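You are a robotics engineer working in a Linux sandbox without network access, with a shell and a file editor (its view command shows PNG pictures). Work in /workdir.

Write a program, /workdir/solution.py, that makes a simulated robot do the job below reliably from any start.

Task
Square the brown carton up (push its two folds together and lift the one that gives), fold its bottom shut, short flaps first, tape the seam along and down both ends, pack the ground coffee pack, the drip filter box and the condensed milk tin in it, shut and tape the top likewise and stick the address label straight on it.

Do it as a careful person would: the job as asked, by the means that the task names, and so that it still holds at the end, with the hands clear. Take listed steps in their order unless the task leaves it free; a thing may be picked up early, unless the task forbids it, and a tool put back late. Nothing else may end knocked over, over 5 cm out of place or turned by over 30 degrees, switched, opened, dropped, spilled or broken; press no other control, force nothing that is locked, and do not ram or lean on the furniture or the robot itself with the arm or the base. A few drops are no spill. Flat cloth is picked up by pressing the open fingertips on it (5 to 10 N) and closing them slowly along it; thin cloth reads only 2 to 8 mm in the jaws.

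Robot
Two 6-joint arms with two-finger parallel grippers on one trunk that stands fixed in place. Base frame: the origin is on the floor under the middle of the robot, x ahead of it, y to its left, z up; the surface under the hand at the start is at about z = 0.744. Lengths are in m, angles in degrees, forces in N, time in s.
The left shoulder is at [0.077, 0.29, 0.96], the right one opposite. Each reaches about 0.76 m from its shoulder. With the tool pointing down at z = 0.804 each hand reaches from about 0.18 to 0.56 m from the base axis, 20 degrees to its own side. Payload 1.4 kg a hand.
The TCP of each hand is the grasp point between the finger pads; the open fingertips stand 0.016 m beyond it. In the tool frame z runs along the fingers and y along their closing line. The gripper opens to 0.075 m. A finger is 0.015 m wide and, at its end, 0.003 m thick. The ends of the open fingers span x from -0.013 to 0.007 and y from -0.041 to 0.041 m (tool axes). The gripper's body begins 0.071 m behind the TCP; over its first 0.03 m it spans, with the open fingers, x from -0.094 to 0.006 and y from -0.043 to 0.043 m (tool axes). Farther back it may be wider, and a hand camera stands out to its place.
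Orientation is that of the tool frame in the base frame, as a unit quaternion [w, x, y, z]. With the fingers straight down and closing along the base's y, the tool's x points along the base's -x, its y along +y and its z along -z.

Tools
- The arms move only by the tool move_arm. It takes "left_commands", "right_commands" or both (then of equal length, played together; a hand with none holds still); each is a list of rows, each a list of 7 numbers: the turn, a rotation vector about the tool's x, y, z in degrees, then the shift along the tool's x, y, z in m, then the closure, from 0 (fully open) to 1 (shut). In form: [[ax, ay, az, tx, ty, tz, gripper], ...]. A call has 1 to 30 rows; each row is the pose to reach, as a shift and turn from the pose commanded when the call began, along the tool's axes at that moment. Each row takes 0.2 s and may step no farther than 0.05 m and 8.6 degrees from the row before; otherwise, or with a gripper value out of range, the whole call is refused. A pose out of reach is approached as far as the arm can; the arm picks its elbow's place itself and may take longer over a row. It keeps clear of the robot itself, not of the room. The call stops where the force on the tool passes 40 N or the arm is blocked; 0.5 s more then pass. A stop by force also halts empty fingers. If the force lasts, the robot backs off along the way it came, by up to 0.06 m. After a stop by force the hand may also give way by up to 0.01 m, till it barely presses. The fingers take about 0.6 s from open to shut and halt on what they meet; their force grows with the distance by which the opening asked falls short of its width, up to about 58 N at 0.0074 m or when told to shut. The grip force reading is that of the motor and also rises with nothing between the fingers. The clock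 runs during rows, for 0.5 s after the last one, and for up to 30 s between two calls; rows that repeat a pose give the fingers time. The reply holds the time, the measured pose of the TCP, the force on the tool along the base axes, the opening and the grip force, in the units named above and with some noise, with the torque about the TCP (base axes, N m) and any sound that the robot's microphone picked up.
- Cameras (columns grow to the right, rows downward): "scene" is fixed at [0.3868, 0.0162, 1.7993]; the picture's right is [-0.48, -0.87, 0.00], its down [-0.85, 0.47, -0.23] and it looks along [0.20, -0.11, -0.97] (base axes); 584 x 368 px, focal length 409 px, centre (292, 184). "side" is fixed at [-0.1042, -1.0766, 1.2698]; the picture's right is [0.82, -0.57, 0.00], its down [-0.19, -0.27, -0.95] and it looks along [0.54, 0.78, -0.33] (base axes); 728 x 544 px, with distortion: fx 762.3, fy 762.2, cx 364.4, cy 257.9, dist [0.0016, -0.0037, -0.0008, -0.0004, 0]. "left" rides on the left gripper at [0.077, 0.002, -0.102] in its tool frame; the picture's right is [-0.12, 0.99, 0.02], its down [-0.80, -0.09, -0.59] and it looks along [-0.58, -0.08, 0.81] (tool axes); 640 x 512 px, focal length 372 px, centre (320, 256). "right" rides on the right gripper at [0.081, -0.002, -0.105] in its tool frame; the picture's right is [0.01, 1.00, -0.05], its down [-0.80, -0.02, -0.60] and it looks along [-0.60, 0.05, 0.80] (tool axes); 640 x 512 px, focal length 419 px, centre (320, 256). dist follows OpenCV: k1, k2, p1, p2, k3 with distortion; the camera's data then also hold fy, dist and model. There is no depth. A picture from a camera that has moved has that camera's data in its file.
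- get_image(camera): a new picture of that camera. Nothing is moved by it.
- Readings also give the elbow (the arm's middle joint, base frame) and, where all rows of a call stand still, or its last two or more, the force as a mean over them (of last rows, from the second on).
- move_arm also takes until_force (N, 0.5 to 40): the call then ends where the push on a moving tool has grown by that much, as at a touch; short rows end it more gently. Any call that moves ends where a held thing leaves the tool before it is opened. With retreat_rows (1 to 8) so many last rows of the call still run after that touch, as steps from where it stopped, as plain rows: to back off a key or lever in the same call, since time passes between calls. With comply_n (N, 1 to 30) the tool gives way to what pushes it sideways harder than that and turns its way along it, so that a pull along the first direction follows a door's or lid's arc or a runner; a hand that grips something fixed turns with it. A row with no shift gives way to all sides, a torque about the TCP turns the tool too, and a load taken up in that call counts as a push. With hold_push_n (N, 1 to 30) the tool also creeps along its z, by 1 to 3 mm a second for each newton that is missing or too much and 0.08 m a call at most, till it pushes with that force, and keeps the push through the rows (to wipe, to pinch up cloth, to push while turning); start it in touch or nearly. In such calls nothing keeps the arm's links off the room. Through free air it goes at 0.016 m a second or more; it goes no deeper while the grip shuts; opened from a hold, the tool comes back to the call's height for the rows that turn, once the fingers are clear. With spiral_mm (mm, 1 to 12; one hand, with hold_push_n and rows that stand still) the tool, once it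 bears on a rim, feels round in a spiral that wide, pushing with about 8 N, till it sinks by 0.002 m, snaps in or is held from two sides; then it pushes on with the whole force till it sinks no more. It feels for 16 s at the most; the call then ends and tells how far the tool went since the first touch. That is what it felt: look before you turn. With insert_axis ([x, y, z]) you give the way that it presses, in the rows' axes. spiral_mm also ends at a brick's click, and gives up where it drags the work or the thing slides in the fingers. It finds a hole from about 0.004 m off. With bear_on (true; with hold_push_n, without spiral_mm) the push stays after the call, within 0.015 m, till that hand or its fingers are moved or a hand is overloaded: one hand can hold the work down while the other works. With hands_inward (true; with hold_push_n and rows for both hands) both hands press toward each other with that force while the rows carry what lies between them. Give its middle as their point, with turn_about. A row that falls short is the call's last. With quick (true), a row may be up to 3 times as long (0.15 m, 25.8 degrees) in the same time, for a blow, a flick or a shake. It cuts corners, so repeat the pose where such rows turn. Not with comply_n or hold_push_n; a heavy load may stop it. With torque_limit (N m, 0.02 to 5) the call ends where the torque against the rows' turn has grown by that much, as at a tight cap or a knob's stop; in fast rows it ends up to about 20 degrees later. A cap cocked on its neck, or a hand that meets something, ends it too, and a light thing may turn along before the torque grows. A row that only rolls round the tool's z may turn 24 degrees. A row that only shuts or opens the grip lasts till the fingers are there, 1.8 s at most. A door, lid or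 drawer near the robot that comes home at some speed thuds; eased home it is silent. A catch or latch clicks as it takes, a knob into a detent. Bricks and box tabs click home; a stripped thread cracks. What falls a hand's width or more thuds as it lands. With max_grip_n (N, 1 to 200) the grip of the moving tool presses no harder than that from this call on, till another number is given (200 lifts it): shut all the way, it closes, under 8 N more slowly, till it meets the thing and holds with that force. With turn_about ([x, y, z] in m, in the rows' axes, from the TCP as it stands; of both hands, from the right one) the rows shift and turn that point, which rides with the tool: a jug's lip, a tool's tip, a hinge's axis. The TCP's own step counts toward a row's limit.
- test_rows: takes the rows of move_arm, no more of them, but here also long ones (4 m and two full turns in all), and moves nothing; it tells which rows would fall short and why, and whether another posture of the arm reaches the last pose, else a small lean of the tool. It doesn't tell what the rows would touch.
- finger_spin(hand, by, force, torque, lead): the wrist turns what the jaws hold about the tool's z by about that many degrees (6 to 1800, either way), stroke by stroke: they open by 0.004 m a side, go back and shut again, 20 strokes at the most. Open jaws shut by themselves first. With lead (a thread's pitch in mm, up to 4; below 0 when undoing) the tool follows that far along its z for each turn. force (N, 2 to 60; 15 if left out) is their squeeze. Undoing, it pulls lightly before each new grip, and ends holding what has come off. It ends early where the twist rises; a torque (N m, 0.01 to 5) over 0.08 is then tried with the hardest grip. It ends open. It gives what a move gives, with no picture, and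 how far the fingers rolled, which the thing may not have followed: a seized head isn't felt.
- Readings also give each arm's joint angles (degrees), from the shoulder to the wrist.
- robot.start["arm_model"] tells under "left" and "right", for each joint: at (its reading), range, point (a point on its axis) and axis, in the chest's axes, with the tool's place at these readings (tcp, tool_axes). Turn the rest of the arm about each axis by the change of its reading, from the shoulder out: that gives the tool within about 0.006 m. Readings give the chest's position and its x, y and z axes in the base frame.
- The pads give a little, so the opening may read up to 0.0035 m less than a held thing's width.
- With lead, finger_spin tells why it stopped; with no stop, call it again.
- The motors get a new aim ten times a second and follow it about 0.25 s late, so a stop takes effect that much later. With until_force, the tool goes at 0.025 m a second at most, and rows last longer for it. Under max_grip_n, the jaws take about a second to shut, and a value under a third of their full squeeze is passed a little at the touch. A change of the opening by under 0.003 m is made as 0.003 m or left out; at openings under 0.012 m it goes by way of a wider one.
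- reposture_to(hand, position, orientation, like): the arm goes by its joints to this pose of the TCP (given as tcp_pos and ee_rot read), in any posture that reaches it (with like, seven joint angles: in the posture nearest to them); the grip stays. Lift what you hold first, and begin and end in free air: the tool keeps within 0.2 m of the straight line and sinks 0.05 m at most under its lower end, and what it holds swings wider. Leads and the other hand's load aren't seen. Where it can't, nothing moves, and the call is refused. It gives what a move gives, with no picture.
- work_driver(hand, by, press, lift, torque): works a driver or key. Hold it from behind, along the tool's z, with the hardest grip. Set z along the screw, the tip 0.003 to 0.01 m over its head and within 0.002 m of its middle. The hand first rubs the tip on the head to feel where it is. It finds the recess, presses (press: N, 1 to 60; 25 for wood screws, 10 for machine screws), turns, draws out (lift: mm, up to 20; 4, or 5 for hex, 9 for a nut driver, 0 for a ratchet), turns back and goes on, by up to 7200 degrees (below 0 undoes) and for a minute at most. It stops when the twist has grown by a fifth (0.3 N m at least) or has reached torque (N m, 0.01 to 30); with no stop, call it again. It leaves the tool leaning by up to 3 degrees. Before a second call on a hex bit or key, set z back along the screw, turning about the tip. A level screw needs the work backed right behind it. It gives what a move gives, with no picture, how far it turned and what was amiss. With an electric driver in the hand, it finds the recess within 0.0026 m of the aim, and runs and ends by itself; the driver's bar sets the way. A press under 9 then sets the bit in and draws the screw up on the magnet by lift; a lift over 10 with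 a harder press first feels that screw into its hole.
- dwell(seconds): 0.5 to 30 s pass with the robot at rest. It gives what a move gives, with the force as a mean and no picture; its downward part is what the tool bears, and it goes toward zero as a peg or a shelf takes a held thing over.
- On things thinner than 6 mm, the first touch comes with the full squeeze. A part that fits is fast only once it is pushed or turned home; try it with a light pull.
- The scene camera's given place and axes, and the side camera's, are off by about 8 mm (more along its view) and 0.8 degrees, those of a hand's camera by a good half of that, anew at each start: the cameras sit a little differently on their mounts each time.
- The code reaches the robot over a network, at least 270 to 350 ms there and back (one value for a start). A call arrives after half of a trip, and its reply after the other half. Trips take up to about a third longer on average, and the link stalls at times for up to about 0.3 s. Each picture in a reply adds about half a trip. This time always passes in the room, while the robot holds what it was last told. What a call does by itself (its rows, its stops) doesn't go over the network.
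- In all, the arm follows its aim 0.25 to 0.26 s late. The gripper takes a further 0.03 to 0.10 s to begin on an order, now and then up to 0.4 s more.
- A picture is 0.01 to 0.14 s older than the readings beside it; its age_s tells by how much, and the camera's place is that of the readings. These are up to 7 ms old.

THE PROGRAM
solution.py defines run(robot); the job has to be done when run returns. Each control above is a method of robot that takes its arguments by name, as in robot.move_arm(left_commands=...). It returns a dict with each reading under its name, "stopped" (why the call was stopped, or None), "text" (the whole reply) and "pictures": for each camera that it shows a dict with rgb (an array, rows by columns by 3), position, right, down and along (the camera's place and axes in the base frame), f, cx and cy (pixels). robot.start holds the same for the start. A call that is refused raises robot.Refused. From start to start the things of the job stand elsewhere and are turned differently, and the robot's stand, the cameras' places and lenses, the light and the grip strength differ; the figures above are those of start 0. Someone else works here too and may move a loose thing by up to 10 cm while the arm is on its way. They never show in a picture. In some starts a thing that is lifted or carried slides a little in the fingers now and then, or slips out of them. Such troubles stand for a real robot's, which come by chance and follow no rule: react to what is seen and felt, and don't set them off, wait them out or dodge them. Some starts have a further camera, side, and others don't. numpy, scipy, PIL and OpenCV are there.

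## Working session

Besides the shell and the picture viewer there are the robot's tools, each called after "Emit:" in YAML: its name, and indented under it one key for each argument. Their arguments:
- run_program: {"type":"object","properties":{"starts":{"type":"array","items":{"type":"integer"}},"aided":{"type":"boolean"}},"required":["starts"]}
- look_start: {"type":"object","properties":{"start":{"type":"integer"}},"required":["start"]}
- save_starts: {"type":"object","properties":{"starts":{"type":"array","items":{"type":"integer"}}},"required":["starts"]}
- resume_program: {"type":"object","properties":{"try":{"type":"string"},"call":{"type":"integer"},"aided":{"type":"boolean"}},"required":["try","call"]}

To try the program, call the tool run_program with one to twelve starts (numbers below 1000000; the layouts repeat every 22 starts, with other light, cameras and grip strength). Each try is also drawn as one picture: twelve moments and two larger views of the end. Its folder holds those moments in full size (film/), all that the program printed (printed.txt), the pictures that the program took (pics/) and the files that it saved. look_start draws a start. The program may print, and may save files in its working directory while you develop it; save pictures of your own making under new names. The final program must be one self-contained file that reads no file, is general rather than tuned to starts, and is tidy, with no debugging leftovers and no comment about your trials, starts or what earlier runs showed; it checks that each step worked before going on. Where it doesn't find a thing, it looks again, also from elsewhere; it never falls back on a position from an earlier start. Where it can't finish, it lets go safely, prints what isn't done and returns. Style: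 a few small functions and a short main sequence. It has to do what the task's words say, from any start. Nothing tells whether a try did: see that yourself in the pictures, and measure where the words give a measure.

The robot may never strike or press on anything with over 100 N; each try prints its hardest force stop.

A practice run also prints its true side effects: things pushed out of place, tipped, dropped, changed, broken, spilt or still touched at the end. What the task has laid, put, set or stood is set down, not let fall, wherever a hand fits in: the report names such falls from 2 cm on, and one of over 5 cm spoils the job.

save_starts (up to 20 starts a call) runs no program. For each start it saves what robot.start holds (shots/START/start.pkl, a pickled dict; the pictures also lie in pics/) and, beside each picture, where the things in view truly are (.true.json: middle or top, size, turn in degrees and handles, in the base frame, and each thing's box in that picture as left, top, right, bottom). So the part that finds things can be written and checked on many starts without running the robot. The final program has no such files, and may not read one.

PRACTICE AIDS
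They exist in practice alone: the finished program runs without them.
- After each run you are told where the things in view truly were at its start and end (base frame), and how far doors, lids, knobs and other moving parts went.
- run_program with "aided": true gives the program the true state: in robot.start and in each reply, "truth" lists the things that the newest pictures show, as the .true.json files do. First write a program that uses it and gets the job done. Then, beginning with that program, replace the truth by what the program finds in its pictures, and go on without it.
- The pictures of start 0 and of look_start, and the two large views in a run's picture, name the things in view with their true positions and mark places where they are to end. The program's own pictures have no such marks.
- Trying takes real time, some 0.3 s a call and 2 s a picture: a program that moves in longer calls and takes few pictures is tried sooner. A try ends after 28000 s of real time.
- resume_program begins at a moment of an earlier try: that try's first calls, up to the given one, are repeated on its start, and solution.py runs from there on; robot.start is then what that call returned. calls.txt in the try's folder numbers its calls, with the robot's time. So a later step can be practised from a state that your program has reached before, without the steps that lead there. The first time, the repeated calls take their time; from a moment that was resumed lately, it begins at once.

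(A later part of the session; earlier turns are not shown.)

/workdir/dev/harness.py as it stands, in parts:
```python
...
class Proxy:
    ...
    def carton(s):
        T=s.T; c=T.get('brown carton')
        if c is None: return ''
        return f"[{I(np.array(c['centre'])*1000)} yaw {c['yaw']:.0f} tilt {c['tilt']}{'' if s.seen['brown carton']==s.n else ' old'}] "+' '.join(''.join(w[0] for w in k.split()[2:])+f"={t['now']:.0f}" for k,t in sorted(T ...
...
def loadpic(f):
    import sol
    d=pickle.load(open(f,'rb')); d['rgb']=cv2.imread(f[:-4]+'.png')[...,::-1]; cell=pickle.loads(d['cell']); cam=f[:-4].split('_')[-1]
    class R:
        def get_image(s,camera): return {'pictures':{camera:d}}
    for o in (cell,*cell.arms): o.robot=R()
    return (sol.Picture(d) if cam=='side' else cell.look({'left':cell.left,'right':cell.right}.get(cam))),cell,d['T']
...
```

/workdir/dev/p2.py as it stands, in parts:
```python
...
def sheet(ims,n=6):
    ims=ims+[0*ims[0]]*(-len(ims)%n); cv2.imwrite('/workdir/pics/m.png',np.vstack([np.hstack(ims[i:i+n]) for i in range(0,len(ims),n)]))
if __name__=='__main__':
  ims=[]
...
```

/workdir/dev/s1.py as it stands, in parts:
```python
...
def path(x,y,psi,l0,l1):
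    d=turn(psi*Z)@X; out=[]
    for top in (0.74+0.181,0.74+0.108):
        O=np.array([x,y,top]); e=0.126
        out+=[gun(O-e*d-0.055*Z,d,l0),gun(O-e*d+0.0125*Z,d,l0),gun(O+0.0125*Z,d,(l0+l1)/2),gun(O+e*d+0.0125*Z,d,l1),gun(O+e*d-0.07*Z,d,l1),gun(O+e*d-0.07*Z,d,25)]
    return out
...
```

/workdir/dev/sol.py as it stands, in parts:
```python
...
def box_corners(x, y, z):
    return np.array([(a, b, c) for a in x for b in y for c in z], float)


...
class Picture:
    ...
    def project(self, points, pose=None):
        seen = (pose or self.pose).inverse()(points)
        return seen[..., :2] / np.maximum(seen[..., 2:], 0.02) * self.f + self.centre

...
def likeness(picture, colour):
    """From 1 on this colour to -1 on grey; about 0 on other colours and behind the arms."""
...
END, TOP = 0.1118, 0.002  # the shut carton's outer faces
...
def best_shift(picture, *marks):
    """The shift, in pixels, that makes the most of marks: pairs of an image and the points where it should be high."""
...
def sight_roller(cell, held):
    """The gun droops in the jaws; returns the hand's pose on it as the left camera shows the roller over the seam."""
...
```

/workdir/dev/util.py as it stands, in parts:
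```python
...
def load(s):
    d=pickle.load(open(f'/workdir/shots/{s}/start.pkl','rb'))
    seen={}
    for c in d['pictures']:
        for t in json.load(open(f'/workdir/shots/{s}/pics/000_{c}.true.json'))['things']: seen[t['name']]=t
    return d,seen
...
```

```bash
cd /workdir; cat src/c_pictures.py src/e_things.py src/f_cell.py src/n_main.py src/z_dev.py; cat dev/final.py dev/harness.py
```

```text
# ---------------------------------------------------------------- pictures

class Picture:
    """A picture with its camera: `told` is the pose in its data, `pose` the corrected one."""

    def __init__(self, data):
        self.rgb = cv2.GaussianBlur(np.float32(data["rgb"]), (0, 0), 0.8) + 4
        R = Rotation.from_matrix(np.stack([data["right"], data["down"], data["along"]], 1)).as_matrix()
        self.told = self.pose = Pose(data["position"], R)
        self.f, self.centre = data["f"], np.array([data["cx"], data["cy"]]) - 0.5
        self.hidden = np.zeros(self.rgb.shape[:2], np.uint8)
        self.shades = np.log(self.rgb) @ np.float32([[1, -0.5, 0], [0, 1, 1], [-1, -0.5, 0]])  # warm, lime, light

    def project(self, points, pose=None):
        seen = (pose or self.pose).inverse()(points)
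        return seen[..., :2] / np.maximum(seen[..., 2:], 0.02) * self.f + self.centre

    def rays(self, pixels):
        """Directions, in the camera's axes, through these pixels."""
        flat = (np.asarray(pixels) - self.centre) / self.f
        return np.concatenate([flat, np.ones_like(flat[..., :1])], -1)

    def sample(self, image, points):
        """The image's values where it shows a grid of points; nan outside the picture."""
        pixels = np.float32(self.project(points))
        return cv2.remap(np.float32(image), pixels[..., 0], pixels[..., 1], cv2.INTER_LINEAR, borderValue=[np.nan] * 3)

    def cover(self, solids, grow=0):
        """Mask of what convex solids, each given by its corners, cover in the picture."""
        mask = np.zeros(self.rgb.shape[:2], np.uint8)
        for corners in solids:
            points = filled(corners, 9)
            points = points[self.pose.inverse()(points)[:, 2] > 0.02]
            if len(points):
                cv2.fillConvexPoly(mask, cv2.convexHull(np.int32(self.project(points).round())), 1)
        return cv2.dilate(mask, np.ones((2 * grow + 1,) * 2))

    def tints(self):
        """Warmth (red over blue) and greenness of each pixel, against the grey of the room."""
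        warm, lime, _ = self.shades.transpose(2, 0, 1)
        grey = warm < np.percentile(warm, 10) + 0.25
        return warm - np.median(warm[grey]), lime - np.median(lime[grey])

    def cardness(self):
        """High on brown card, low on grey; nan on strong colours and behind the arms."""
        warm, lime = self.tints()
        vivid = np.uint8((warm > 0.95) | (lime > 0.2) | (lime < -0.12))
        vivid = cv2.dilate(cv2.morphologyEx(vivid, cv2.MORPH_OPEN, np.ones((5, 5))), np.ones((7, 7)))
        return np.where(vivid | self.hidden, np.nan, self.rgb[..., 0] * (1 - np.exp(-warm)))


def find_edges(picture, image, points, along, outward, reach):
    """Pixels within `reach` of a model's edge points where the image falls most steeply outward."""
    at = picture.project(points)
    tangent = picture.project(points + 1e-3 * along) - at
    normal = np.c_[tangent[:, 1], -tangent[:, 0]] / np.linalg.norm(tangent, axis=1)[:, None]
    normal *= np.sign((normal * (picture.project(points + 1e-3 * outward) - at)).sum(1))[:, None]
    steps = np.arange(-reach, reach + 0.1, 0.5)
    lines = at[:, None] + normal[:, None] * steps[:, None]
    values = ndimage.map_coordinates(image, [lines[..., 1], lines[..., 0]], order=1, cval=np.nan)
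    fall = np.nan_to_num(values[:, :-2] - values[:, 2:])
    best = np.clip(fall.argmax(1), 1, fall.shape[1] - 2)
    before, peak, after = (fall[np.arange(len(at)), best + k] for k in (-1, 0, 1))
    found = (peak > 3) & (before > 0) & (after > 0) & (peak >= np.maximum(before, after))
    offset = steps[best + 1] + 0.25 * (before - after) / np.minimum(before - 2 * peak + after, -1e-6)
    return found, (at + normal * offset[:, None])[found], normal[found]


def hand_solids(pose, gap):
    """The fingers, body and camera of a hand as convex solids."""
    half = gap / 2
    finger = np.r_[box_corners((-0.013, 0.007), (half, half + 0.004), (TIP,)),
                   box_corners((-0.075, 0.007), (half, half + 0.034), (-0.071,))]
    return [pose(part) for part in (finger, finger * [1, -1, 1],
                                    box_corners((-0.094, 0.007), (-0.05, 0.05), (-0.071, -0.1)),
                                    box_corners((-0.08, -0.008), (-0.036, 0.036), (-0.1, -0.2)),
                                    box_corners((-0.02, 0.08), (-0.009, 0.009), (-0.11, -0.132)),
                                    box_corners((0.07, 0.105), (-0.016, 0.016), (-0.098, -0.135)))]


def arm_solids(arm):
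    _, places, directions = arm.chain(arm.joints(arm.pose))
    places[5] -= 0.075 * arm.sign * directions[4]  # the wrist's motor stands out
    cube = box_corners(*[(-0.04, 0.04)] * 3)
    return hand_solids(arm.pose, arm.gap) + [np.r_[a + cube, b + cube] for a, b in zip(places[1:], places[2:])]


def arm_beads(arm, pose):
    """Points along the middle of the forearm, the wrist and the hand's body."""
    _, places, directions = arm.chain(arm.joints(pose))
    return np.r_[np.linspace(places[2], places[3], 5), [places[4], places[4] - 0.075 * arm.sign * directions[4]],
                 pose([(-0.044, -0.035, -0.085), (-0.044, 0.035, -0.085), (0.09, 0, -0.117)])]


def ground_grid(z, step=0.003):
    """Points of the level plane at height z over the whole workplace."""
    x, y = np.meshgrid(np.arange(0.0, 0.95, step), np.arange(-0.9, 0.55, step), indexing="ij")
    return np.stack([x, y, np.full_like(x, z)], -1)


# ---------------------------------------------------------------- things and the room between them

class Thing:
    """A box, or an upright cylinder, about the origin of its pose."""

    def __init__(self, pose, size, is_round=False):
        self.pose, self.half, self.is_round = pose, np.array(size) / 2, is_round

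    def at(self, frame):
        return Thing(frame @ self.pose, 2 * self.half, self.is_round)

    def corners(self):
        return self.pose(box_corners(*np.outer(self.half, (-1, 1))))

    def foot(self):
        """Points all over its underside."""
        x, y = (np.linspace(-half, half, int(half / 0.016) + 2) for half in self.half[:2])
        return self.pose(np.stack(np.meshgrid(x, y, -self.half[2]), -1).reshape(-1, 3))

    def distances(self, points):
        off = np.abs(self.pose.inverse()(points))
        if self.is_round:
            off = np.linalg.norm(off[..., :2], axis=-1, keepdims=True) * X + off * Z
        return np.linalg.norm(np.maximum(off - self.half, 0), axis=-1)


def clearance(points, things, each=False):
    distances = np.min([thing.distances(points) for thing in things], 0)
    return distances if each else distances.min()


FLAP, LONG, SHORT = 0.076, 0.179, 0.105  # a flap; the height of the carton's opening with its other end open, and shut
# Besides looks: the grip in N, the hand's place along the carton, its lean (about the carton's x and y),
# and the height over the table below which its wrist or camera would meet the flaps.
Goods = namedtuple("Goods", "colour size grip place lean lowest")
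GOODS = {"ground coffee pack": Goods("brown", (0.115, 0.054, 0.046), 15, 0.005, (18, 0, 0), 0.04),
         "drip filter box": Goods("yellow", (0.059, 0.059, 0.066), 10, -0.062, (-13, 2, 0), 0.076),
         "condensed milk tin": Goods("blue", (0.057, 0.057, 0.06), 25, 0.012, (-13, -4, 0), 0.066)}
TRUNK = Thing(Pose((0, 0, 0.88)), (0.3, 0.84, 0.06))
WALL = Thing(Pose((0.2, 0.25, 0.5)), (2, 0.5, 2))
GUN = Thing(Pose((-0.141, 0.05, 0)), (0.307, 0.125, 0.058))
FEEDER = Thing(Pose((0, 0.014, -0.0375)), (0.12, 0.142, 0.075))
LEAFLET = Thing(Pose((0.067, 0, 0.132), turn(27 * Y)), (0.03, 0.45, 0.33))
FLAT = Thing(Pose((0.0755, 0, 0.0065)), (0.373, 0.254, 0.013))
HAND_POINTS = np.concatenate([filled(part, 7) for part in hand_solids(Pose(), OPENING)])
HAND_POINTS = HAND_POINTS[np.unique(HAND_POINTS // 0.012, axis=0, return_index=True)[1]]


# ---------------------------------------------------------------- the workplace

MAP_STEP = 0.006
PARK = {"left": np.array([2, -35, 100, 80, 90, 0.0]), "right": np.array([-20, -35, 100, 80, 90, 0.0])}


class Cell:
    """The robot and what it knows of its workplace."""

    def __init__(self, robot):
        self.robot = robot
        self.arms = self.left, self.right = Arm(robot, "left"), Arm(robot, "right")
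        self.left.pair = self.right.pair = self.arms
        self.scene_error = np.zeros(6)
        self.table = 0.74
        self.carton = None
        self.tones = {}  # by camera
        self.pictures = []  # of the last survey
        self.things = {}  # what stands on the table, by name
        self.fixtures = [TRUNK]  # what the arms themselves have to keep clear of
        self.edge = self.free = None  # the table's front edge, and the distance to what else lies on it
        self.missed = Pose()  # where a close look last failed to show a thing
        self.stations = {}  # where the carton and the gun are to be, by step
        self.slant = {"front": 0, "back": 0}  # how far the long flaps lean in when let go

    @property
    def idle(self):
        return [arm for arm in self.arms if not arm.busy]

    def park(self, *arms):
        move({arm: arm.swing(PARK[arm.side]) for arm in arms or self.arms})
        for arm in arms or self.arms:
            arm.resync()

    def look(self, arm=None):
        """A picture from an arm's camera, or else from the scene camera, with the arms masked."""
        if arm:
            picture = arm.look()
            solids = arm_solids(arm)[:3] + arm_solids(self.left if arm is self.right else self.right)
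        else:
            picture = Picture(self.robot.get_image(camera="scene")["pictures"]["scene"])
            picture.pose = picture.told.nudged(self.scene_error)
            solids = arm_solids(self.left) + arm_solids(self.right)
        picture.hidden = picture.cover([*solids, TRUNK.corners()], 3)
        picture.shades -= self.tones.get(arm, 0)
        return picture

    def survey(self, point):
        """Pictures of a place from the scene camera and from the idle hands, drawn back."""
        move({arm: [*arm.swing(arm.facing(point)), OPEN] for arm in self.idle})
        self.pictures = [self.look(arm) for arm in (None, *self.idle)]
        return self.pictures

    def room(self, points):
        """How far points are from the loose things that are no part of the job."""
        cells = np.moveaxis((points - ground_grid(0, 1)[0, 0])[..., :2] / MAP_STEP, -1, 0)
        return ndimage.map_coordinates(self.free, cells, order=1)

    def inboard(self, points):
        """How far points are inside the table's front edge."""
        return self.edge.inverse()(points)[..., 0]

    def obstacles(self, *but):
        return self.fixtures + [thing for name, thing in self.things.items() if name not in but]


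@contextmanager
def holding(arm):
    """Meanwhile the arm is left where it is, on the carton."""
    arm.busy = True
    try:
        yield
    finally:
        arm.busy = False


def calibrate(cell):
    """Finds the flat carton and, with it as a target, the errors of the arms and cameras."""
    cell.park()
    scene = cell.look()
    carton = find_flat(scene, cell.table)
    scene_matches = match_flat(scene, carton, (6, 4, 3), (15, 1))
    views, tips = {}, {}
    for arm in cell.arms:
        pictures = []
        for q in [arm.facing(carton.p), *viewpoints(arm, carton, 9), arm.facing(carton.p + 0.2 * arm.sign * -Y)]:
            with suppress(Stopped):
                arm.go(*arm.swing(q), OPEN, OPEN)
            pictures.append(cell.look(arm))
        cell.park(arm)
        tips[arm] = find_fingertips(arm, pictures)
        for picture in pictures:
            picture.hidden = cv2.dilate(picture.hidden, np.ones((31, 31)))
        matched = [(picture, match_flat(picture, carton, (70, 45, 25, 12, 6, 4, 3), (20, 4))) for picture in pictures]
        views[arm] = [view for view in matched if len(view[1][0]) > 45]
        if len(views[arm]) < 4:
            raise Failed("the hand cameras did not make out the carton")
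    cell.carton, cell.scene_error = fit_errors(cell.arms, views, tips, (scene, scene_matches), carton)
    cell.table = cell.carton.p[2]
    cell.tones = {arm: tone_of([picture for picture, _ in views[arm]], cell.carton) for arm in cell.arms}
    cell.tones[None] = tone_of([scene], cell.carton)
    cell.things["carton"] = FLAT.at(cell.carton)


def front_edge(pictures, middle):
    """The line, as a pose with x inward, along which the dark floor gives way to the lighter, bluer table."""
    tabletops = [np.where((np.abs(picture.shades[..., 0]) > 0.25) | (picture.hidden > 0), np.nan,
                          picture.shades[..., 2].clip(-0.6, 0.2) - 2 * picture.shades[..., 0]) for picture in pictures]
    grid, best = np.mgrid[-0.36:-0.05:0.005, -0.6:0.6:0.01, 0:1].T[0], (-np.inf,)
    for yaw in range(-60, 61):
        frame = level(*middle, yaw)
        views = np.concatenate([picture.sample(top, frame(grid)) for picture, top in zip(pictures, tabletops)])
        steps = np.nansum((views[:, 4:] - views[:, :-4]).clip(-0.3, 0.3), 0)
        best = max(best, (steps.max(), yaw, grid[0, steps.argmax() + 3, 0]))
    return level(*middle, best[1]) @ Pose(best[2] * X)


def side_wall(pictures, edge):
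    """The wall at the table's left end, where the table gives way to a warmer grey."""
    grid = np.mgrid[0.02:0.5:0.01, 0.46:0.86:0.01, 0:1].T[0]
    warmth = np.nanmedian(np.hstack([picture.sample(np.where(picture.hidden, np.nan, picture.shades[..., 0]), edge(grid))
                                     for picture in pictures]), 1)
    return WALL.at(edge @ Pose(grid[np.nan_to_num(warmth[4:] - warmth[:-4]).argmax() + 1, 0, 1] * Y))


def map_table(cell):
    """Finds the table's front edge, the wall, the leaflet and the loose things that have to be kept clear of."""
    grid = ground_grid(cell.table, MAP_STEP)
    pictures = cell.survey(np.array([0.35, -0.6, cell.table])) + cell.survey(np.array([0.45, 0.13, cell.table]))[1:]
    views = [picture.sample(np.where(picture.hidden[..., None], np.nan, picture.shades), grid) for picture in pictures]
    warm, lime, _ = np.where(np.isnan(views[0]), views[2], views[0]).transpose(2, 0, 1)
    coloured = (grid[..., 1] < -0.4) & ((warm > 0.6) & (lime > 0.12) | (warm < -0.22))
    cell.free = ndimage.distance_transform_edt(~ndimage.binary_opening(coloured, np.ones((4, 4)))) * MAP_STEP
    cell.edge = front_edge(pictures, cell.carton(FLAT_MIDDLE * X))
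    cell.fixtures = [TRUNK, side_wall(pictures, cell.edge)]
    leaflet, _, quality = match(pictures, leaflet_shape, [[cell.edge @ place for place in places((0.3, 0.55, 0.05), (-0.4, 0.4, 0.05), 0, (0, 1))]])
    SEEN("leaflet", leaflet @ Pose(0.0965 * X), (), quality)
    if quality > 0.2:
        cell.fixtures.append(LEAFLET.at(leaflet))


# ---------------------------------------------------------------- the job

def clear_away(cell, name, zones):
    """Moves one of the goods out of the zones; tells whether it needs no moving, or cannot be moved."""
    thing = find_goods(cell, name)
    foot = thing.pose.inverse()(thing.foot())
    return clearance(thing.foot(), zones) > 0.008 or not shift_goods(cell, name, lambda place: min(
        clearance(place(foot), zones) / 0.03 - 0.3, 1.3 - 2 * np.linalg.norm(place.p[:2] - [0.4, 0.1])))


def look_around(cell):
    calibrate(cell)
    MARK('cal')
    map_table(cell)
    find_label(cell)
    for name in GOODS:
        find_goods(cell, name)
    cell.stations["gun home"] = find_gun(cell)
    return True


def make_room(cell):
    """Clears the middle of the table and slides the flat carton there."""
    zones = plan_stations(cell)
    squaring = [zone.at(level(0.43, -0.13, cell.table, -95)) for zone in (FLAT, SQUARING_HANDS)]
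    cell.stations["gun rest"], _ = plan_gun_rest(cell, cell.stations["gun home"], [*zones, *squaring, cell.things["carton"]])
    insist(bring_gun, cell, "gun rest")
    flat, _ = plan_squaring(cell)
    zones += squaring_zones(cell, flat)
    for name in GOODS:
        if clearance(cell.things[name].foot(), zones) < 0.008:
            insist(clear_away, cell, name, zones)
    MARK('cleared')
    return insist(drag_flat, cell, flat)


def make_way(cell):
    """Slides the parcel off the gun's own place; tells whether that is free."""
    shape, home = carton_shape(SHORT, 90, 90), GUN.at(cell.stations["gun home"])
    locate_carton(cell, shape)
    if clearance(cell.things["carton"].foot(), [home]) > 0.03:
        return True
    goal, _ = best_of(places((0.34, 0.48, 0.02), (-0.22, 0, 0.02), cell.table, (-100, -60, 10)),
                      lambda foot: min(clearance(FOOTPRINT.at(foot).foot(), [home, *cell.obstacles("carton")]) / 0.07,
                                       cell.inboard(foot.p) / 0.09, 1.2 - np.linalg.norm((foot.p - cell.carton.p)[:2])),
                      lambda foot: min(reach_merit(cell, arm, *poses) + 0.5 for arm, poses in clasp(cell, foot, (0, 0.08, 0.03, 0)).items()))
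    shove(cell, goal, 0, 0.075, shape)
    return False


def job():
    """The steps in their order: what each does, its function and its arguments."""
    return [("finding the things", look_around),
            ("making room", make_room),
            ("squaring the carton up", square_up, cycle((0.0105, 0.012, 0.009))),
            ("standing it on its top", stand_up, "fold bottom", LONG),
            ("shutting and taping its bottom", shut_and_tape, "bottom", LONG),
            ("laying it down", tip_over),
            ("standing it on its bottom", stand_up, "pack", SHORT),
            *[(f"packing the {name}", pack, name) for name in GOODS],
            ("shutting and taping its top", shut_and_tape, "top", SHORT),
            ("sticking the label on", stick_label),
            ("freeing the tape gun's place", make_way),
            ("putting the tape gun back", bring_gun, "gun home")]


def run(robot):
    cell, steps = Cell(robot), job()
    try:
        while steps:
            _, step, *args = steps[0]
            insist(step, cell, *args)
            del steps[0]
    except (Failed, robot.Refused) as trouble:
        print(f"Not done: {', '.join(step[0] for step in steps)} ({trouble}).")
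        retreat(cell)
    with suppress(Stopped):
        cell.park()


def SNAP(*a): pass
def MARK(*a): pass
def SEEN(*a): pass
def CLOSE(*a): pass
def NOTE(*a): pass
import glob,re
s=''.join(open(f).read() for f in sorted(glob.glob('/workdir/src/*.py')) if 'z_dev' not in f)
s=re.sub(r'^ *(SNAP|MARK|SEEN|CLOSE|NOTE)\(.*\n','',s,flags=re.M).replace('cell.held = ','')
s=re.sub(r'\b(quality|merit)_\b','_',s)
open('/workdir/solution.py','w').write(s.rstrip()+'\n'); compile(s,'s','exec'); print(s.count('\n'),'lines')
"""dev only: logging proxy, checkpoints"""
import pickle,glob,os,sys,time,numpy as np,cv2
np.set_printoptions(precision=3,suppress=True,linewidth=200)
def I(v): return ','.join(str(int(round(x))) for x in v)
LOG=[None]
def log(*a):
    with open('log.txt','a') as f: print(*a,file=f)
class Proxy:
    def __init__(s,robot):
        s.r=robot; s.start=robot.start; s.Refused=robot.Refused; s.n=0; s.T={}; s.cell=None; s.tag='p'; s.gauge=None; s.seen={}
        s.upd(robot.start); s.cams=['side']
    def upd(s,r):
        for t in r.get('truth',[]): s.T[t['name']]=t; s.seen[t['name']]=s.n
    def __getattr__(s,name):
        if name.startswith('__') or name=='dry': raise AttributeError(name)
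        def f(**kw):
            s.save(s.n); s.n+=1; r=getattr(s.r,name)(**kw); s.upd(r)
            if name=='get_image':
                c=kw['camera']; p=r['pictures'][c]; fn=f'{s.n:03d}_{s.tag}_{c}'
                cv2.imwrite(fn+'.png',p['rgb'][...,::-1])
                pickle.dump(dict({k:v for k,v in p.items() if k!='rgb'},T=dict(s.T),cell=s.dump()),open(fn+'.pkl','wb'))
            else:
                L=[]
                for a in (s.cell.arms if s.cell else []):
                    h=a.side
                    if h+'_tcp_pos' in r:
                        a.note(r); e=''
                        if h+'_commands' in kw:
                            row=kw[h+'_commands'][-1]; from sol import turn,turn_of
                            w=a.chain(a.wanted)[0]; e=f"d={I((a.reading.p-w.p)*1000)}/{w.distance(a.reading)[1]:.0f}"
                            if not r['stopped']:
                                with open('stiff.txt','a') as fh: print(a.sign,*a.joints(a.command@type(a.command)(row[3:6],turn(row[:3]))),*a.joints(a.reading),*a.force,*r.get(h+'_torque',[0,0,0]),file=fh)
                        if e or kw.get('hand')==h: L.append(f"{h[0]} {I(a.pose.p*1000)} {e} F={I(a.force)} g={a.gap*1000:.0f}")
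                extra=[l for l in r['text'].split('\n') if l and not l.startswith(('time_s','left_','right_','chest','left joints allow','right joints allow','stops so far'))]
                log(f"#{s.n}"+('' if name=='move_arm' else ' '+name[:5]),' | '.join(L),*[x.replace(' hand out of reach, approached as far as the arm can',' OOR')[:130] for x in extra])
            return r
        return f
    def dump(s):
        c=s.cell
        if c is None: return None
        for o in (c,*c.arms): o.robot=None
        pics=getattr(c,"pictures",[]); c.pictures=[]; b=pickle.dumps(c); c.pictures=pics
        for o in (c,*c.arms): o.robot=s
        return b
    def save(s,name):
        os.makedirs('st',exist_ok=True); pickle.dump(dict(cell=s.dump(),n=s.n,T=s.T,gauge=s.gauge),open(f'st/state_{name}.pkl','wb'))
    def mark(s,name): s.save(name); s.save(s.n); log('MARK',name,s.n)
    def snap(s,tag,*cams):
        s.tag=tag
        for c in cams or ('side' if 'side' in s.cams else 'scene',):
            try: s.get_image(camera=c)
            except s.Refused:
                if not cams and not hasattr(s,'dry') and c=='side': s.cams=[]; s.get_image(camera='scene')
        s.tag='p'; log('  ',tag,s.carton())
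    def carton(s):
        T=s.T; c=T.get('brown carton')
        if c is None: return ''
        return f"[{I(np.array(c['centre'])*1000)} yaw {c['yaw']:.0f} tilt {c['tilt']}{'' if s.seen['brown carton']==s.n else ' old'}] "+' '.join(''.join(w[0] for w in k.split()[2:])+f"={t['now']:.0f}" for k,t in sorted(T.items()) if 'now' in t and abs(t['now'])>1 and not(abs(t['now']-90)<.6 and ('bottom' in k or 'wall' in k)) and s.seen.get(k)==s.n and 'back wall' not in k and not('right wall' in k and s.seen.get('brown carton left wall')==s.n))
def begin(robot,state=None):
    import sol
    p=Proxy(robot)
    if state:
        run,name=state
        if '_' not in run: run+='_'+os.getcwd().split('_')[-1]
        d=pickle.load(open(sorted(glob.glob(f'/workdir/runs/{run}*/**/state_{name}.pkl',recursive=True))[-1],'rb'))
        p.cell=pickle.loads(d['cell']); p.n=d['n']; p.T={**d['T'],**p.T}; p.gauge=d['gauge']; p.seen={k:0 for k in p.T}
        for o in (p.cell,*p.cell.arms): o.robot=p
        for a in p.cell.arms: a.pair=p.cell.arms
    else: p.cell=sol.Cell(p)
    return p,p.cell
def loadpic(f):
    import sol
    d=pickle.load(open(f,'rb')); d['rgb']=cv2.imread(f[:-4]+'.png')[...,::-1]; cell=pickle.loads(d['cell']); cam=f[:-4].split('_')[-1]
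    class R:
        def get_image(s,camera): return {'pictures':{camera:d}}
    for o in (cell,*cell.arms): o.robot=R()
    return (sol.Picture(d) if cam=='side' else cell.look({'left':cell.left,'right':cell.right}.get(cam))),cell,d['T']
def flat_pose(p,c):
    import sol; from util import flat_truth
    t=p.T['brown carton']; return sol.level(*t['centre'][:2],c.table,t['yaw'])
def hold(p,arm,pose,force=(0,0,0),n=1):
    pass
def rest_of(fn,after,**v):
    import inspect,textwrap,sol
    src=inspect.getsource(fn); head=src[src.index('\n')+1:]; i=head.index(after); i=head.index('\n',i)+1
    import re
    defs=''.join(re.findall(r'    def .*\n(?:(?:        .*)?\n)+',head[:i]))
    exec('def _f():\n'+defs+head[i:]+'\n_f()',dict(vars(sol),**v))

def hooks(p,c):
    import sol
    def seen(name,pose,form,q):
        t=p.T.get(name); e='?'
        if t and 'carton' not in name: e=I((pose.p-t['centre']-p.gauge)[:2]*1000)+'/'+I([sol.wrap(sol.heading(pose.R[:,0])-t['yaw'],90)])+('' if p.n-p.seen[name]<3 else ' old')+(' true '+I(np.array(t['size'])*1000) if len(form) else '')
        if 'carton' in name and 'brown carton back wall' in p.T:
            m=(np.array(p.T['brown carton']['centre'])+p.T['brown carton back wall']['centre'])/2+p.gauge
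            e=I((pose([.075*np.sin(np.radians(90-p.T.get('brown carton left wall',{'now':88})['now'])),0,-.0505])-m)@pose.R*1000)+'/'+I([sol.wrap(sol.heading(pose.R[:,0])-p.T['brown carton']['yaw'],180)])+' '+p.carton()
        log('  SEEN',name[:6],I(pose.p[:2]*1000),I([sol.heading(pose.R[:,0])]),I(np.array(form)*(1 if 'carton' in name else 1000)),f'q={q:.2f} err',e)
    sol.CLOSE=lambda a,b,q:log('  CLOSE',I((b.p-a.p)[:2]*1000),I([a.distance(b)[1]]),f'q={q:.2f}')
    sol.SEEN=seen; sol.SNAP=p.snap; sol.MARK=p.mark
def gauge(p,c):
    t=p.T.get('brown carton')
    p.gauge=c.carton.p-[*t['centre'][:2],t['foot_top_z'][0]] if t else np.zeros(3); log('gauge',I(p.gauge*1000))

def guarded(p,f):
    import sol,traceback
    try: f()
    except sol.Failed as e: log('FAILED',e); print('FAILED',e)
    except Exception: log('FAILED',traceback.format_exc()[-900:]); print('CRASH')
    p.mark('end')

NAMES='seen room tube inverted bottom lying upright coffee drip tin top label way home'.split()
def drive(robot,state=None,first='seen',last='home',snaps=True,pre=None,tries=7):
    """runs the job's steps first..last (named by the mark that follows them)"""
    import sol
    p,c=begin(robot,state); hooks(p,c)
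    def mark(n):
        if n=='cal': gauge(p,c)
        p.mark(n)
    sol.MARK=mark; sol.NOTE=lambda *a:log('  NOTE',*[round(x,3) if isinstance(x,float) else x for x in a])
    def snap(t):
        if not snaps or (snaps is not True and t not in snaps): return
        p.snap(t)
        if t in 'ijklno' and 'red tape gun' in p.T:
            from exp import rep; log('     ',rep(p,c))
    sol.SNAP=snap
    def job():
        if pre: pre(p,c)
        for n,(_,step,*args) in list(zip(NAMES,sol.job()))[NAMES.index(first):NAMES.index(last)+1]:
            sol.insist(step,c,*args,tries=tries if n in ('bottom','top') else 7); p.mark(n)
    guarded(p,job)
```

```bash
cd /workdir; cat dev/ro.py dev/t2.py; cd dev; python3 ro.py '081*' | cut -c1-220; cd ..; for s in 46 50 52 54 56 58 62; do echo == $s; grep -hE 'NOTE (shift|sight)' runs/081_start$s/log.txt | tr '\n' ' ' | sed 's/  NOTE //g'; echo; done
```

```text
# ro.py runpat: true roller place in the true carton frame at tape snaps
from p2 import *
import re,os
for run in sorted(glob.glob(f'/workdir/runs/{sys.argv[1]}')):
    out=[]
    tapes=[(n,l) for n,l in [(0,l) for l in open(run+'/log.txt')]]
    n=0; ev=[]
    for l in open(run+'/log.txt'):
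        if l[0]=='#': n=int(l[1:].split()[0])
        if 'NOTE tape' in l: ev.append((n,''.join('#' if x=='nan' or float(x)>8 else '.' for x in re.findall(r'-?\d+\.|nan',l))[::-1]+'\n      '))
    for f in sorted(glob.glob(f'{run}/*_[ijln]_s[ic]*.pkl')):
        T=pickle.load(open(f,'rb'))['T']; g=T['red tape gun']; t=T['brown carton']
        m=(np.array(t['centre'])+T['brown carton back wall']['centre'])/2+[0,0,.0505]
        B=level(*m,wrap(t['yaw']+50,180)-50).inverse(); c,h=B(g['centre']),B(g['handles'][0])
        d=c-h; a=np.arctan2(d[0],-d[2])+np.arctan2(.018,.0935); u=np.array([np.sin(a),d[1]/.0935,-np.cos(a)]); v=np.array([-np.cos(a),0,-np.sin(a)])
        d2=np.arctan2(d[0],-d[2])-np.arctan2(.018,.0935); u=np.array([np.sin(d2),d[1]/.0935,-np.cos(d2)]); v=np.array([np.cos(d2),0,np.sin(d2)])
        b=os.path.basename(f); ev.append((int(b[:3]),f"{b[4]} {I((c+.141*u-.05*v)*1000)} ln{np.degrees(d2):.0f} cant{57*u[1]:.0f} w{T['brown carton left wall']['now']:.0f} |"))
    if ev: print(run[-11:].replace('_start',':'),*[e[1] for e in sorted(ev)],end='\r\n')
from p2 import *
import sol
sol.NOTE=lambda *a:print(*a,end='; ')
for f in sorted(glob.glob('/workdir/runs/080*/*_G_left.pkl'))[:3]:
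    p,c,T=loadpic(f); c.right.go=lambda *a:0
    h=sight_roller(c,c.held); print(I(c.carton.inverse()((c.right.pose@h.inverse()).p)*1000),holds_shut(c))
for f in sorted(glob.glob('/workdir/runs/078*/*_G_left.pkl')):
    p,c,T=loadpic(f); print(holds_shut(c))
081:46 i 128,-2,-64 ln16 cant-0 w90 | j 36,-2,14 ln7 cant-0 w90 | l -100,-13,13 ln54 cant-1 w90 | n -128,-6,-66 ln54 cant-2 w90 | ###############
       i 127,-2,-65 ln15 cant1 w89 | j 37,-1,14 ln8 cant1 w89 | l -96,-6,14 ln54 cant-0 w89 | n -127,2,-70 ln52 cant1 w89 | ###############
      
081:50 i 128,2,-62 ln16 cant-0 w90 | j 32,1,15 ln7 cant-1 w90 | l -97,-10,14 ln54 cant-2 w90 | n -129,-6,-65 ln55 cant-1 w90 | ###############
       i 127,1,-65 ln15 cant1 w90 | j 31,1,14 ln6 cant1 w90 | l -98,-8,13 ln54 cant-1 w90 | n -128,4,-73 ln51 cant1 w90 | ###############
      
081:52 i 128,4,-63 ln16 cant1 w90 | j 39,3,14 ln7 cant1 w90 | l -95,-9,14 ln53 cant0 w90 | n -128,1,-62 ln54 cant-1 w90 | ###############
       i 125,0,-65 ln15 cant1 w90 | j 34,-2,15 ln7 cant1 w90 | l -100,-2,14 ln53 cant1 w90 | n -128,6,-69 ln51 cant2 w90 | ###############
      
081:54 i 128,21,-63 ln16 cant4 w88 | j 30,23,15 ln6 cant5 w88 | l -97,12,13 ln53 cant7 w88 | n -129,18,-65 ln55 cant5 w92 | .............#.
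       i 128,7,-65 ln16 cant2 w90 | j 27,7,15 ln6 cant2 w90 | l -95,-5,14 ln54 cant1 w90 | n -128,4,-69 ln53 cant1 w90 | ###############
       i 128,6,-60 ln16 cant1 w89 | j 21,2,15 ln4 cant1 w89 | l -100,-7,14 ln53 cant0 w89 | n -129,5,-71 ln51 cant1 w89 | ###############
      
081:56 i 128,3,-65 ln16 cant2 w90 | j 34,3,15 ln7 cant2 w90 | l -100,-8,13 ln54 cant1 w90 | n -128,2,-69 ln54 cant1 w90 | ###############
       i 127,-10,-66 ln15 cant-1 w90 | j 31,-12,15 ln6 cant-1 w90 | l -98,-17,14 ln54 cant-2 w90 | n -128,-5,-72 ln52 cant-0 w90 | ###########..##
       i 126,-14,-64 ln15 cant-2 w90 | j 33,-12,15 ln6 cant-2 w90 | l -100,-21,14 ln54 cant-3 w90 | n -128,-9,-72 ln52 cant-1 w90 | ############.##
       i 128,-16,-64 ln16 cant-2 w90 | j 30,-15,15 ln6 cant-2 w90 | l -99,-25,15 ln54 cant-4 w90 | n -129,-11,-72 ln51 cant-2 w90 | ###########..##
       i 127,-14,-63 ln15 cant-2 w90 | j 28,-14,15 ln6 cant-2 w90 | l -100,-21,14 ln54 cant-3 w90 | n -129,-9,-75 ln51 cant-2 w90 | ############.##
      
081:58 i 127,1,-63 ln16 cant0 w90 | j 32,0,14 ln6 cant0 w90 | l -98,-16,14 ln54 cant-1 w90 | n -127,-7,-68 ln53 cant0 w90 | ###########..##
       i 127,11,-63 ln16 cant4 w90 | j 33,7,14 ln7 cant3 w90 | l -99,-5,14 ln54 cant2 w90 | n -127,3,-71 ln53 cant1 w90 | ###############
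       i 129,4,-68 ln16 cant1 w89 | j 30,6,15 ln7 cant2 w89 | l -98,-8,13 ln53 cant1 w89 | n -129,3,-76 ln51 cant2 w89 | ###############
      
081:62 i 128,-5,-66 ln15 cant0 w89 | j 31,0,15 ln6 cant0 w89 | l -98,-12,14 ln54 cant-1 w89 | n -128,1,-61 ln55 cant-0 w89 | ###############
       i 127,2,-67 ln15 cant2 w89 | j 33,1,15 ln7 cant2 w89 | l -97,-7,14 ln54 cant1 w89 | n -128,3,-71 ln52 cant2 w89 | ###############
      
== 46
shift 3.7868702 [-12 -26] shift 2.486543 [ -1 -19] sight -0.004 -0.008 shift 3.851274 [-12 -26] shift 2.4340527 [ -9 -13] sight -0.008 -0.002 
== 50
shift 3.6264484 [-21 -26] shift 2.645076 [-10 -20] sight -0.004 -0.008 shift 3.5516448 [-12 -27] shift 2.4892004 [ -8 -22] sight -0.003 -0.003 
== 52
shift 4.2226863 [-11 -17] shift 2.7206838 [-12 -18] sight 0.001 0.001 shift 3.6942835 [ -7 -21] shift 2.636342 [-14 -21] sight 0.001 0.005 
== 54
shift 2.6486678 [ 17 -21] shift 2.3548615 [  1 -19] sight -0.0 0.013 shift 3.3729882 [ -2 -22] shift 2.2713723 [ -7 -18] sight -0.003 0.004 shift 3.1839383 [ -7 -17] shift 2.2840948 [ -7 -21] sight 0.003 -0.0 
== 56
shift 4.6947107 [-10 -19] shift 2.436035 [-10 -15] sight -0.003 0.0 shift 2.8015037 [-26 -17] shift 2.3587394 [-13 -14] sight -0.003 -0.01 shift 3.0017686 [-24 -23] shift 2.418866 [ -6 -20] sight -0.003 -0.015 shift 3.0292737 [-29 -21] shift 1.9297187 [ -8 -20] sight -0.002 -0.017 shift 3.0115707 [-29 -21] shift 2.0631006 [-11 -21] sight -0.001 -0.015 
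== 58
shift 4.242345 [-17 -27] shift 2.6049294 [  4 -22] sight -0.003 -0.013 shift 2.9965532 [  6 -39] shift 2.5604262 [  2 -39] sight 0.0 0.003 shift 4.0769696 [-10 -34] shift 2.6004448 [ 22 -32] sight -0.002 -0.02 
== 62
shift 3.798458 [-12 -20] shift 2.407301 [-7 -3] sight -0.013 -0.003 shift 3.4936228 [ -9 -22] shift 2.4257092 [ -9 -17] sight -0.004 0.0 
```

```bash
cd /workdir/dev; cat p2.py; cat > t4.py <<'E'
from p2 import *
import sol,re
def cases(pat):
    for run in sorted(glob.glob('/workdir/runs/'+pat)):
        n=0
        for l in open(run+'/log.txt'):
            if l[0]=='#': n=int(l[1:].split()[0])
            if 'NOTE sight' in l:
                f=glob.glob(f'{run}/{n+1:03d}_p_left.pkl')
                if f: yield f[0]
if __name__=='__main__':
    tiles=[]
    for f in cases('081*'):
        p,c,T=loadpic(f); c.right.go=lambda *a:0
        sh=[]; sol.NOTE=lambda *a:sh.append(a)
        h=sight_roller(c,c.held)
        im=cv2.imread(f[:-4]+'.png')
        pts=p.project(c.carton(np.linspace((-0.02, 0, TOP), (END, 0, TOP), 6)))+sh[0][2]
        for x,y in pts: cv2.circle(im,(int(x),int(y)),2,(0,0,255),-1)
        cv2.putText(im,f[-22:-11],(170,40),0,.6,(255,255,0),2)
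        tiles.append(im[20:380,160:480])
    pick=[tiles[i] for i in (0,6,7,9,10,11,14,15)]
    cv2.imwrite('/workdir/pics/m.png',np.vstack([np.hstack(pick[:4]),np.hstack(pick[4:])]))
E
python3 t4.py
```

```text
from p1 import *
import warnings; warnings.simplefilter('ignore')
def layout(s):
    d,T=load(s)
    class R:
        start=d
        def get_image(s,camera): return {'pictures':{camera:d['pictures'][camera]}}
    c=Cell(R()); o,yaw=flat_truth(T); c.carton=level(*o,yaw); c.table=o[2]
    c.tones[None]=tone_of([c.look()],c.carton); pic=c.look(); c.survey=lambda p:[pic]*3
    c.things['carton']=FLAT.at(c.carton); map_table(c); c.survey=lambda p:[pic]
    return c,T,pic
def top(c,pic,things=(),cols=None):
    g=ground_grid(c.table,.004); im=np.uint8(np.nan_to_num(pic.sample(pic.rgb,g)).clip(0,255))[...,::-1].copy()
    im[c.room(g)<.003,2]=255; im[c.room(g)<.003,1]//=2; im[np.abs(c.inboard(g))<.003]=(0,255,255)
    for i,t in enumerate(things): cv2.polylines(im,[cv2.convexHull(np.int32((t.foot()-g[0,0])[:,1::-1]/.004))],True,cols[i] if cols else (0,255,0),1)
    return im[::-1,::-1][25:215,15:340].copy()
def sheet(ims,n=6):
    ims=ims+[0*ims[0]]*(-len(ims)%n); cv2.imwrite('/workdir/pics/m.png',np.vstack([np.hstack(ims[i:i+n]) for i in range(0,len(ims),n)]))
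if __name__=='__main__':
  ims=[]
  for s in list(range(22))+[25,27]:
    c,T,pic=layout(s)
    for f in (find_gun,find_label):
        try: f(c)
        except Failed as e: print(s,e)
    ims.append(top(c,pic,c.things.values())); cv2.putText(ims[-1],str(s),(3,185),0,0.7,(0,255,0),2)
  sheet(ims)Traceback (most recent call last):
  File "/workdir/dev/t4.py", line 16, in <module>
    h=sight_roller(c,c.held)
                     ^^^^^^
AttributeError: 'Cell' object has no attribute 'held'
```

View /workdir/pics/m.png

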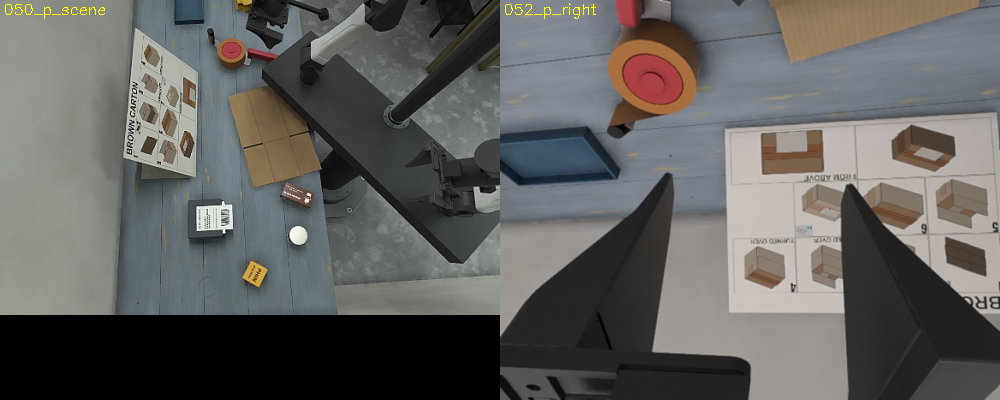

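```bash
cd /workdir/dev; python3 - <<'E'
s=open('t4.py').read()
s=s.replace("h=sight_roller(c,c.held)","held=pickle.loads(pickle.load(open(os.path.dirname(f)+'/st/state_%d.pkl'%(int(os.path.basename(f)[:3])+1),'rb'))['cell']).held\n        h=sight_roller(c,held)").replace("import sol,re","import sol,re,os")
open('t4.py','w').write(s)
E
python3 t4.py && echo ok
```

```text
ok
```

View /workdir/pics/m.png

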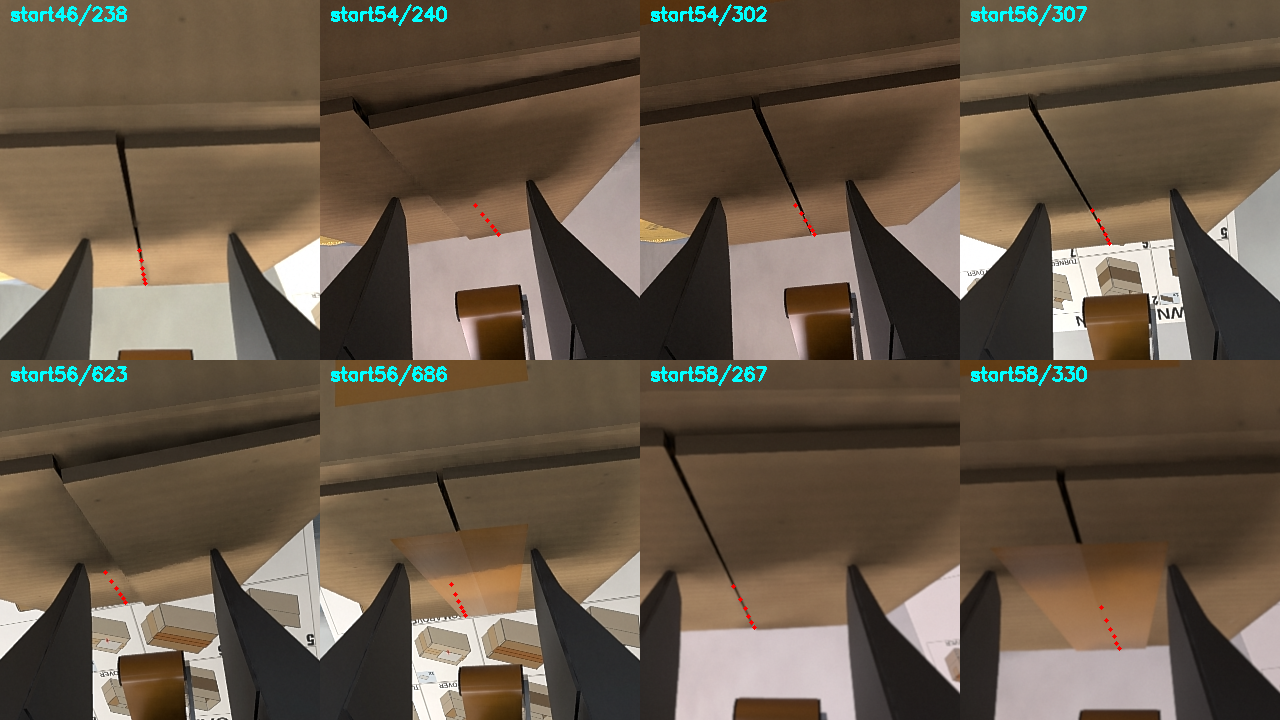

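```bash
cd /workdir/dev; cat > t5.py <<'E'
from t4 import *
tiles=[]
def fit(picture,box,w_line,w_side):
    card,across=likeness(picture,"card"),np.linspace(-0.022,0.022,12)
    line=cv2.morphologyEx(picture.shades[...,2],cv2.MORPH_BLACKHAT,np.ones((1,7))).clip(0,0.4)
    near=np.r_[0.002,0.005,0.008]
    return best_shift(picture,(card*(1+w_line*line),box(np.linspace((-0.02,0,TOP),(END,0,TOP),20))),
       *[(-side*card,box(box_corners((END,),across,TOP+side*near))) for side in (-1,1)],
       *[(-side*w_side*card,box(box_corners(np.linspace(0.02,END,6),np.outer((-1,1),0.077+2*side*near).ravel(),(TOP,)))) for side in (-1,1)])
sol.NOTE=lambda *a:0
for f in cases('081*'):
    p,c,T=loadpic(f)
    a,b,d=fit(p,c.carton,5,0),fit(p,c.carton,0,1),fit(p,c.carton,5,1)
    print(f[-22:-11],a[0],round(a[1],1),b[0],d[0])
    im=cv2.imread(f[:-4]+'.png')
    for y in (-.077,0,.077):
        for x,y in p.project(c.carton(np.linspace((0.02,y,TOP),(END,y,TOP),6)))+b[0]: cv2.circle(im,(int(x),int(y)),2,(0,0,255),-1)
    tiles.append(im[130:350])
pick=[tiles[i] for i in (0,6,7,10,11,15)]
cv2.imwrite('/workdir/pics/m.png',np.vstack([np.hstack(pick[i:i+2]) for i in (0,2,4)]))
E
python3 t5.py
```

```text
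start46/238 [-12 -26] 3.8 [-27 -25] [-12 -26]
start46/545 [-12 -26] 3.9 [-23 -25] [-12 -26]
start50/233 [-21 -26] 3.6 [-14 -25] [-21 -26]
start50/564 [-12 -27] 3.6 [ 36 -32] [-12 -27]
start52/279 [-11 -17] 4.2 [-10 -18] [-12 -18]
start52/579 [ -7 -21] 3.7 [ 23 -26] [ -7 -21]
start54/240 [ 17 -21] 2.6 [-40 -15] [-40 -15]
start54/302 [ -2 -22] 3.4 [ -2 -22] [ -2 -22]
start54/597 [ -7 -17] 3.2 [ -3 -17] [ -7 -17]
start56/307 [-10 -19] 4.7 [ -9 -19] [-10 -19]
start56/623 [-26 -17] 2.8 [-26 -17] [-26 -17]
start56/686 [-24 -23] 3.0 [-16 -24] [-24 -23]
start56/752 [-29 -21] 3.0 [ 12 -26] [ 12 -26]
start56/817 [-29 -21] 3.0 [-18 -22] [-18 -22]
start58/267 [-17 -27] 4.2 [-39 -26] [-17 -27]
start58/330 [  6 -39] 3.0 [ 13 -40] [  5 -39]
start58/625 [-10 -34] 4.1 [-40 -33] [-10 -34]
start62/239 [-12 -20] 3.8 [-15 -19] [-12 -20]
start62/538 [ -9 -22] 3.5 [ -5 -22] [ -9 -23]
```

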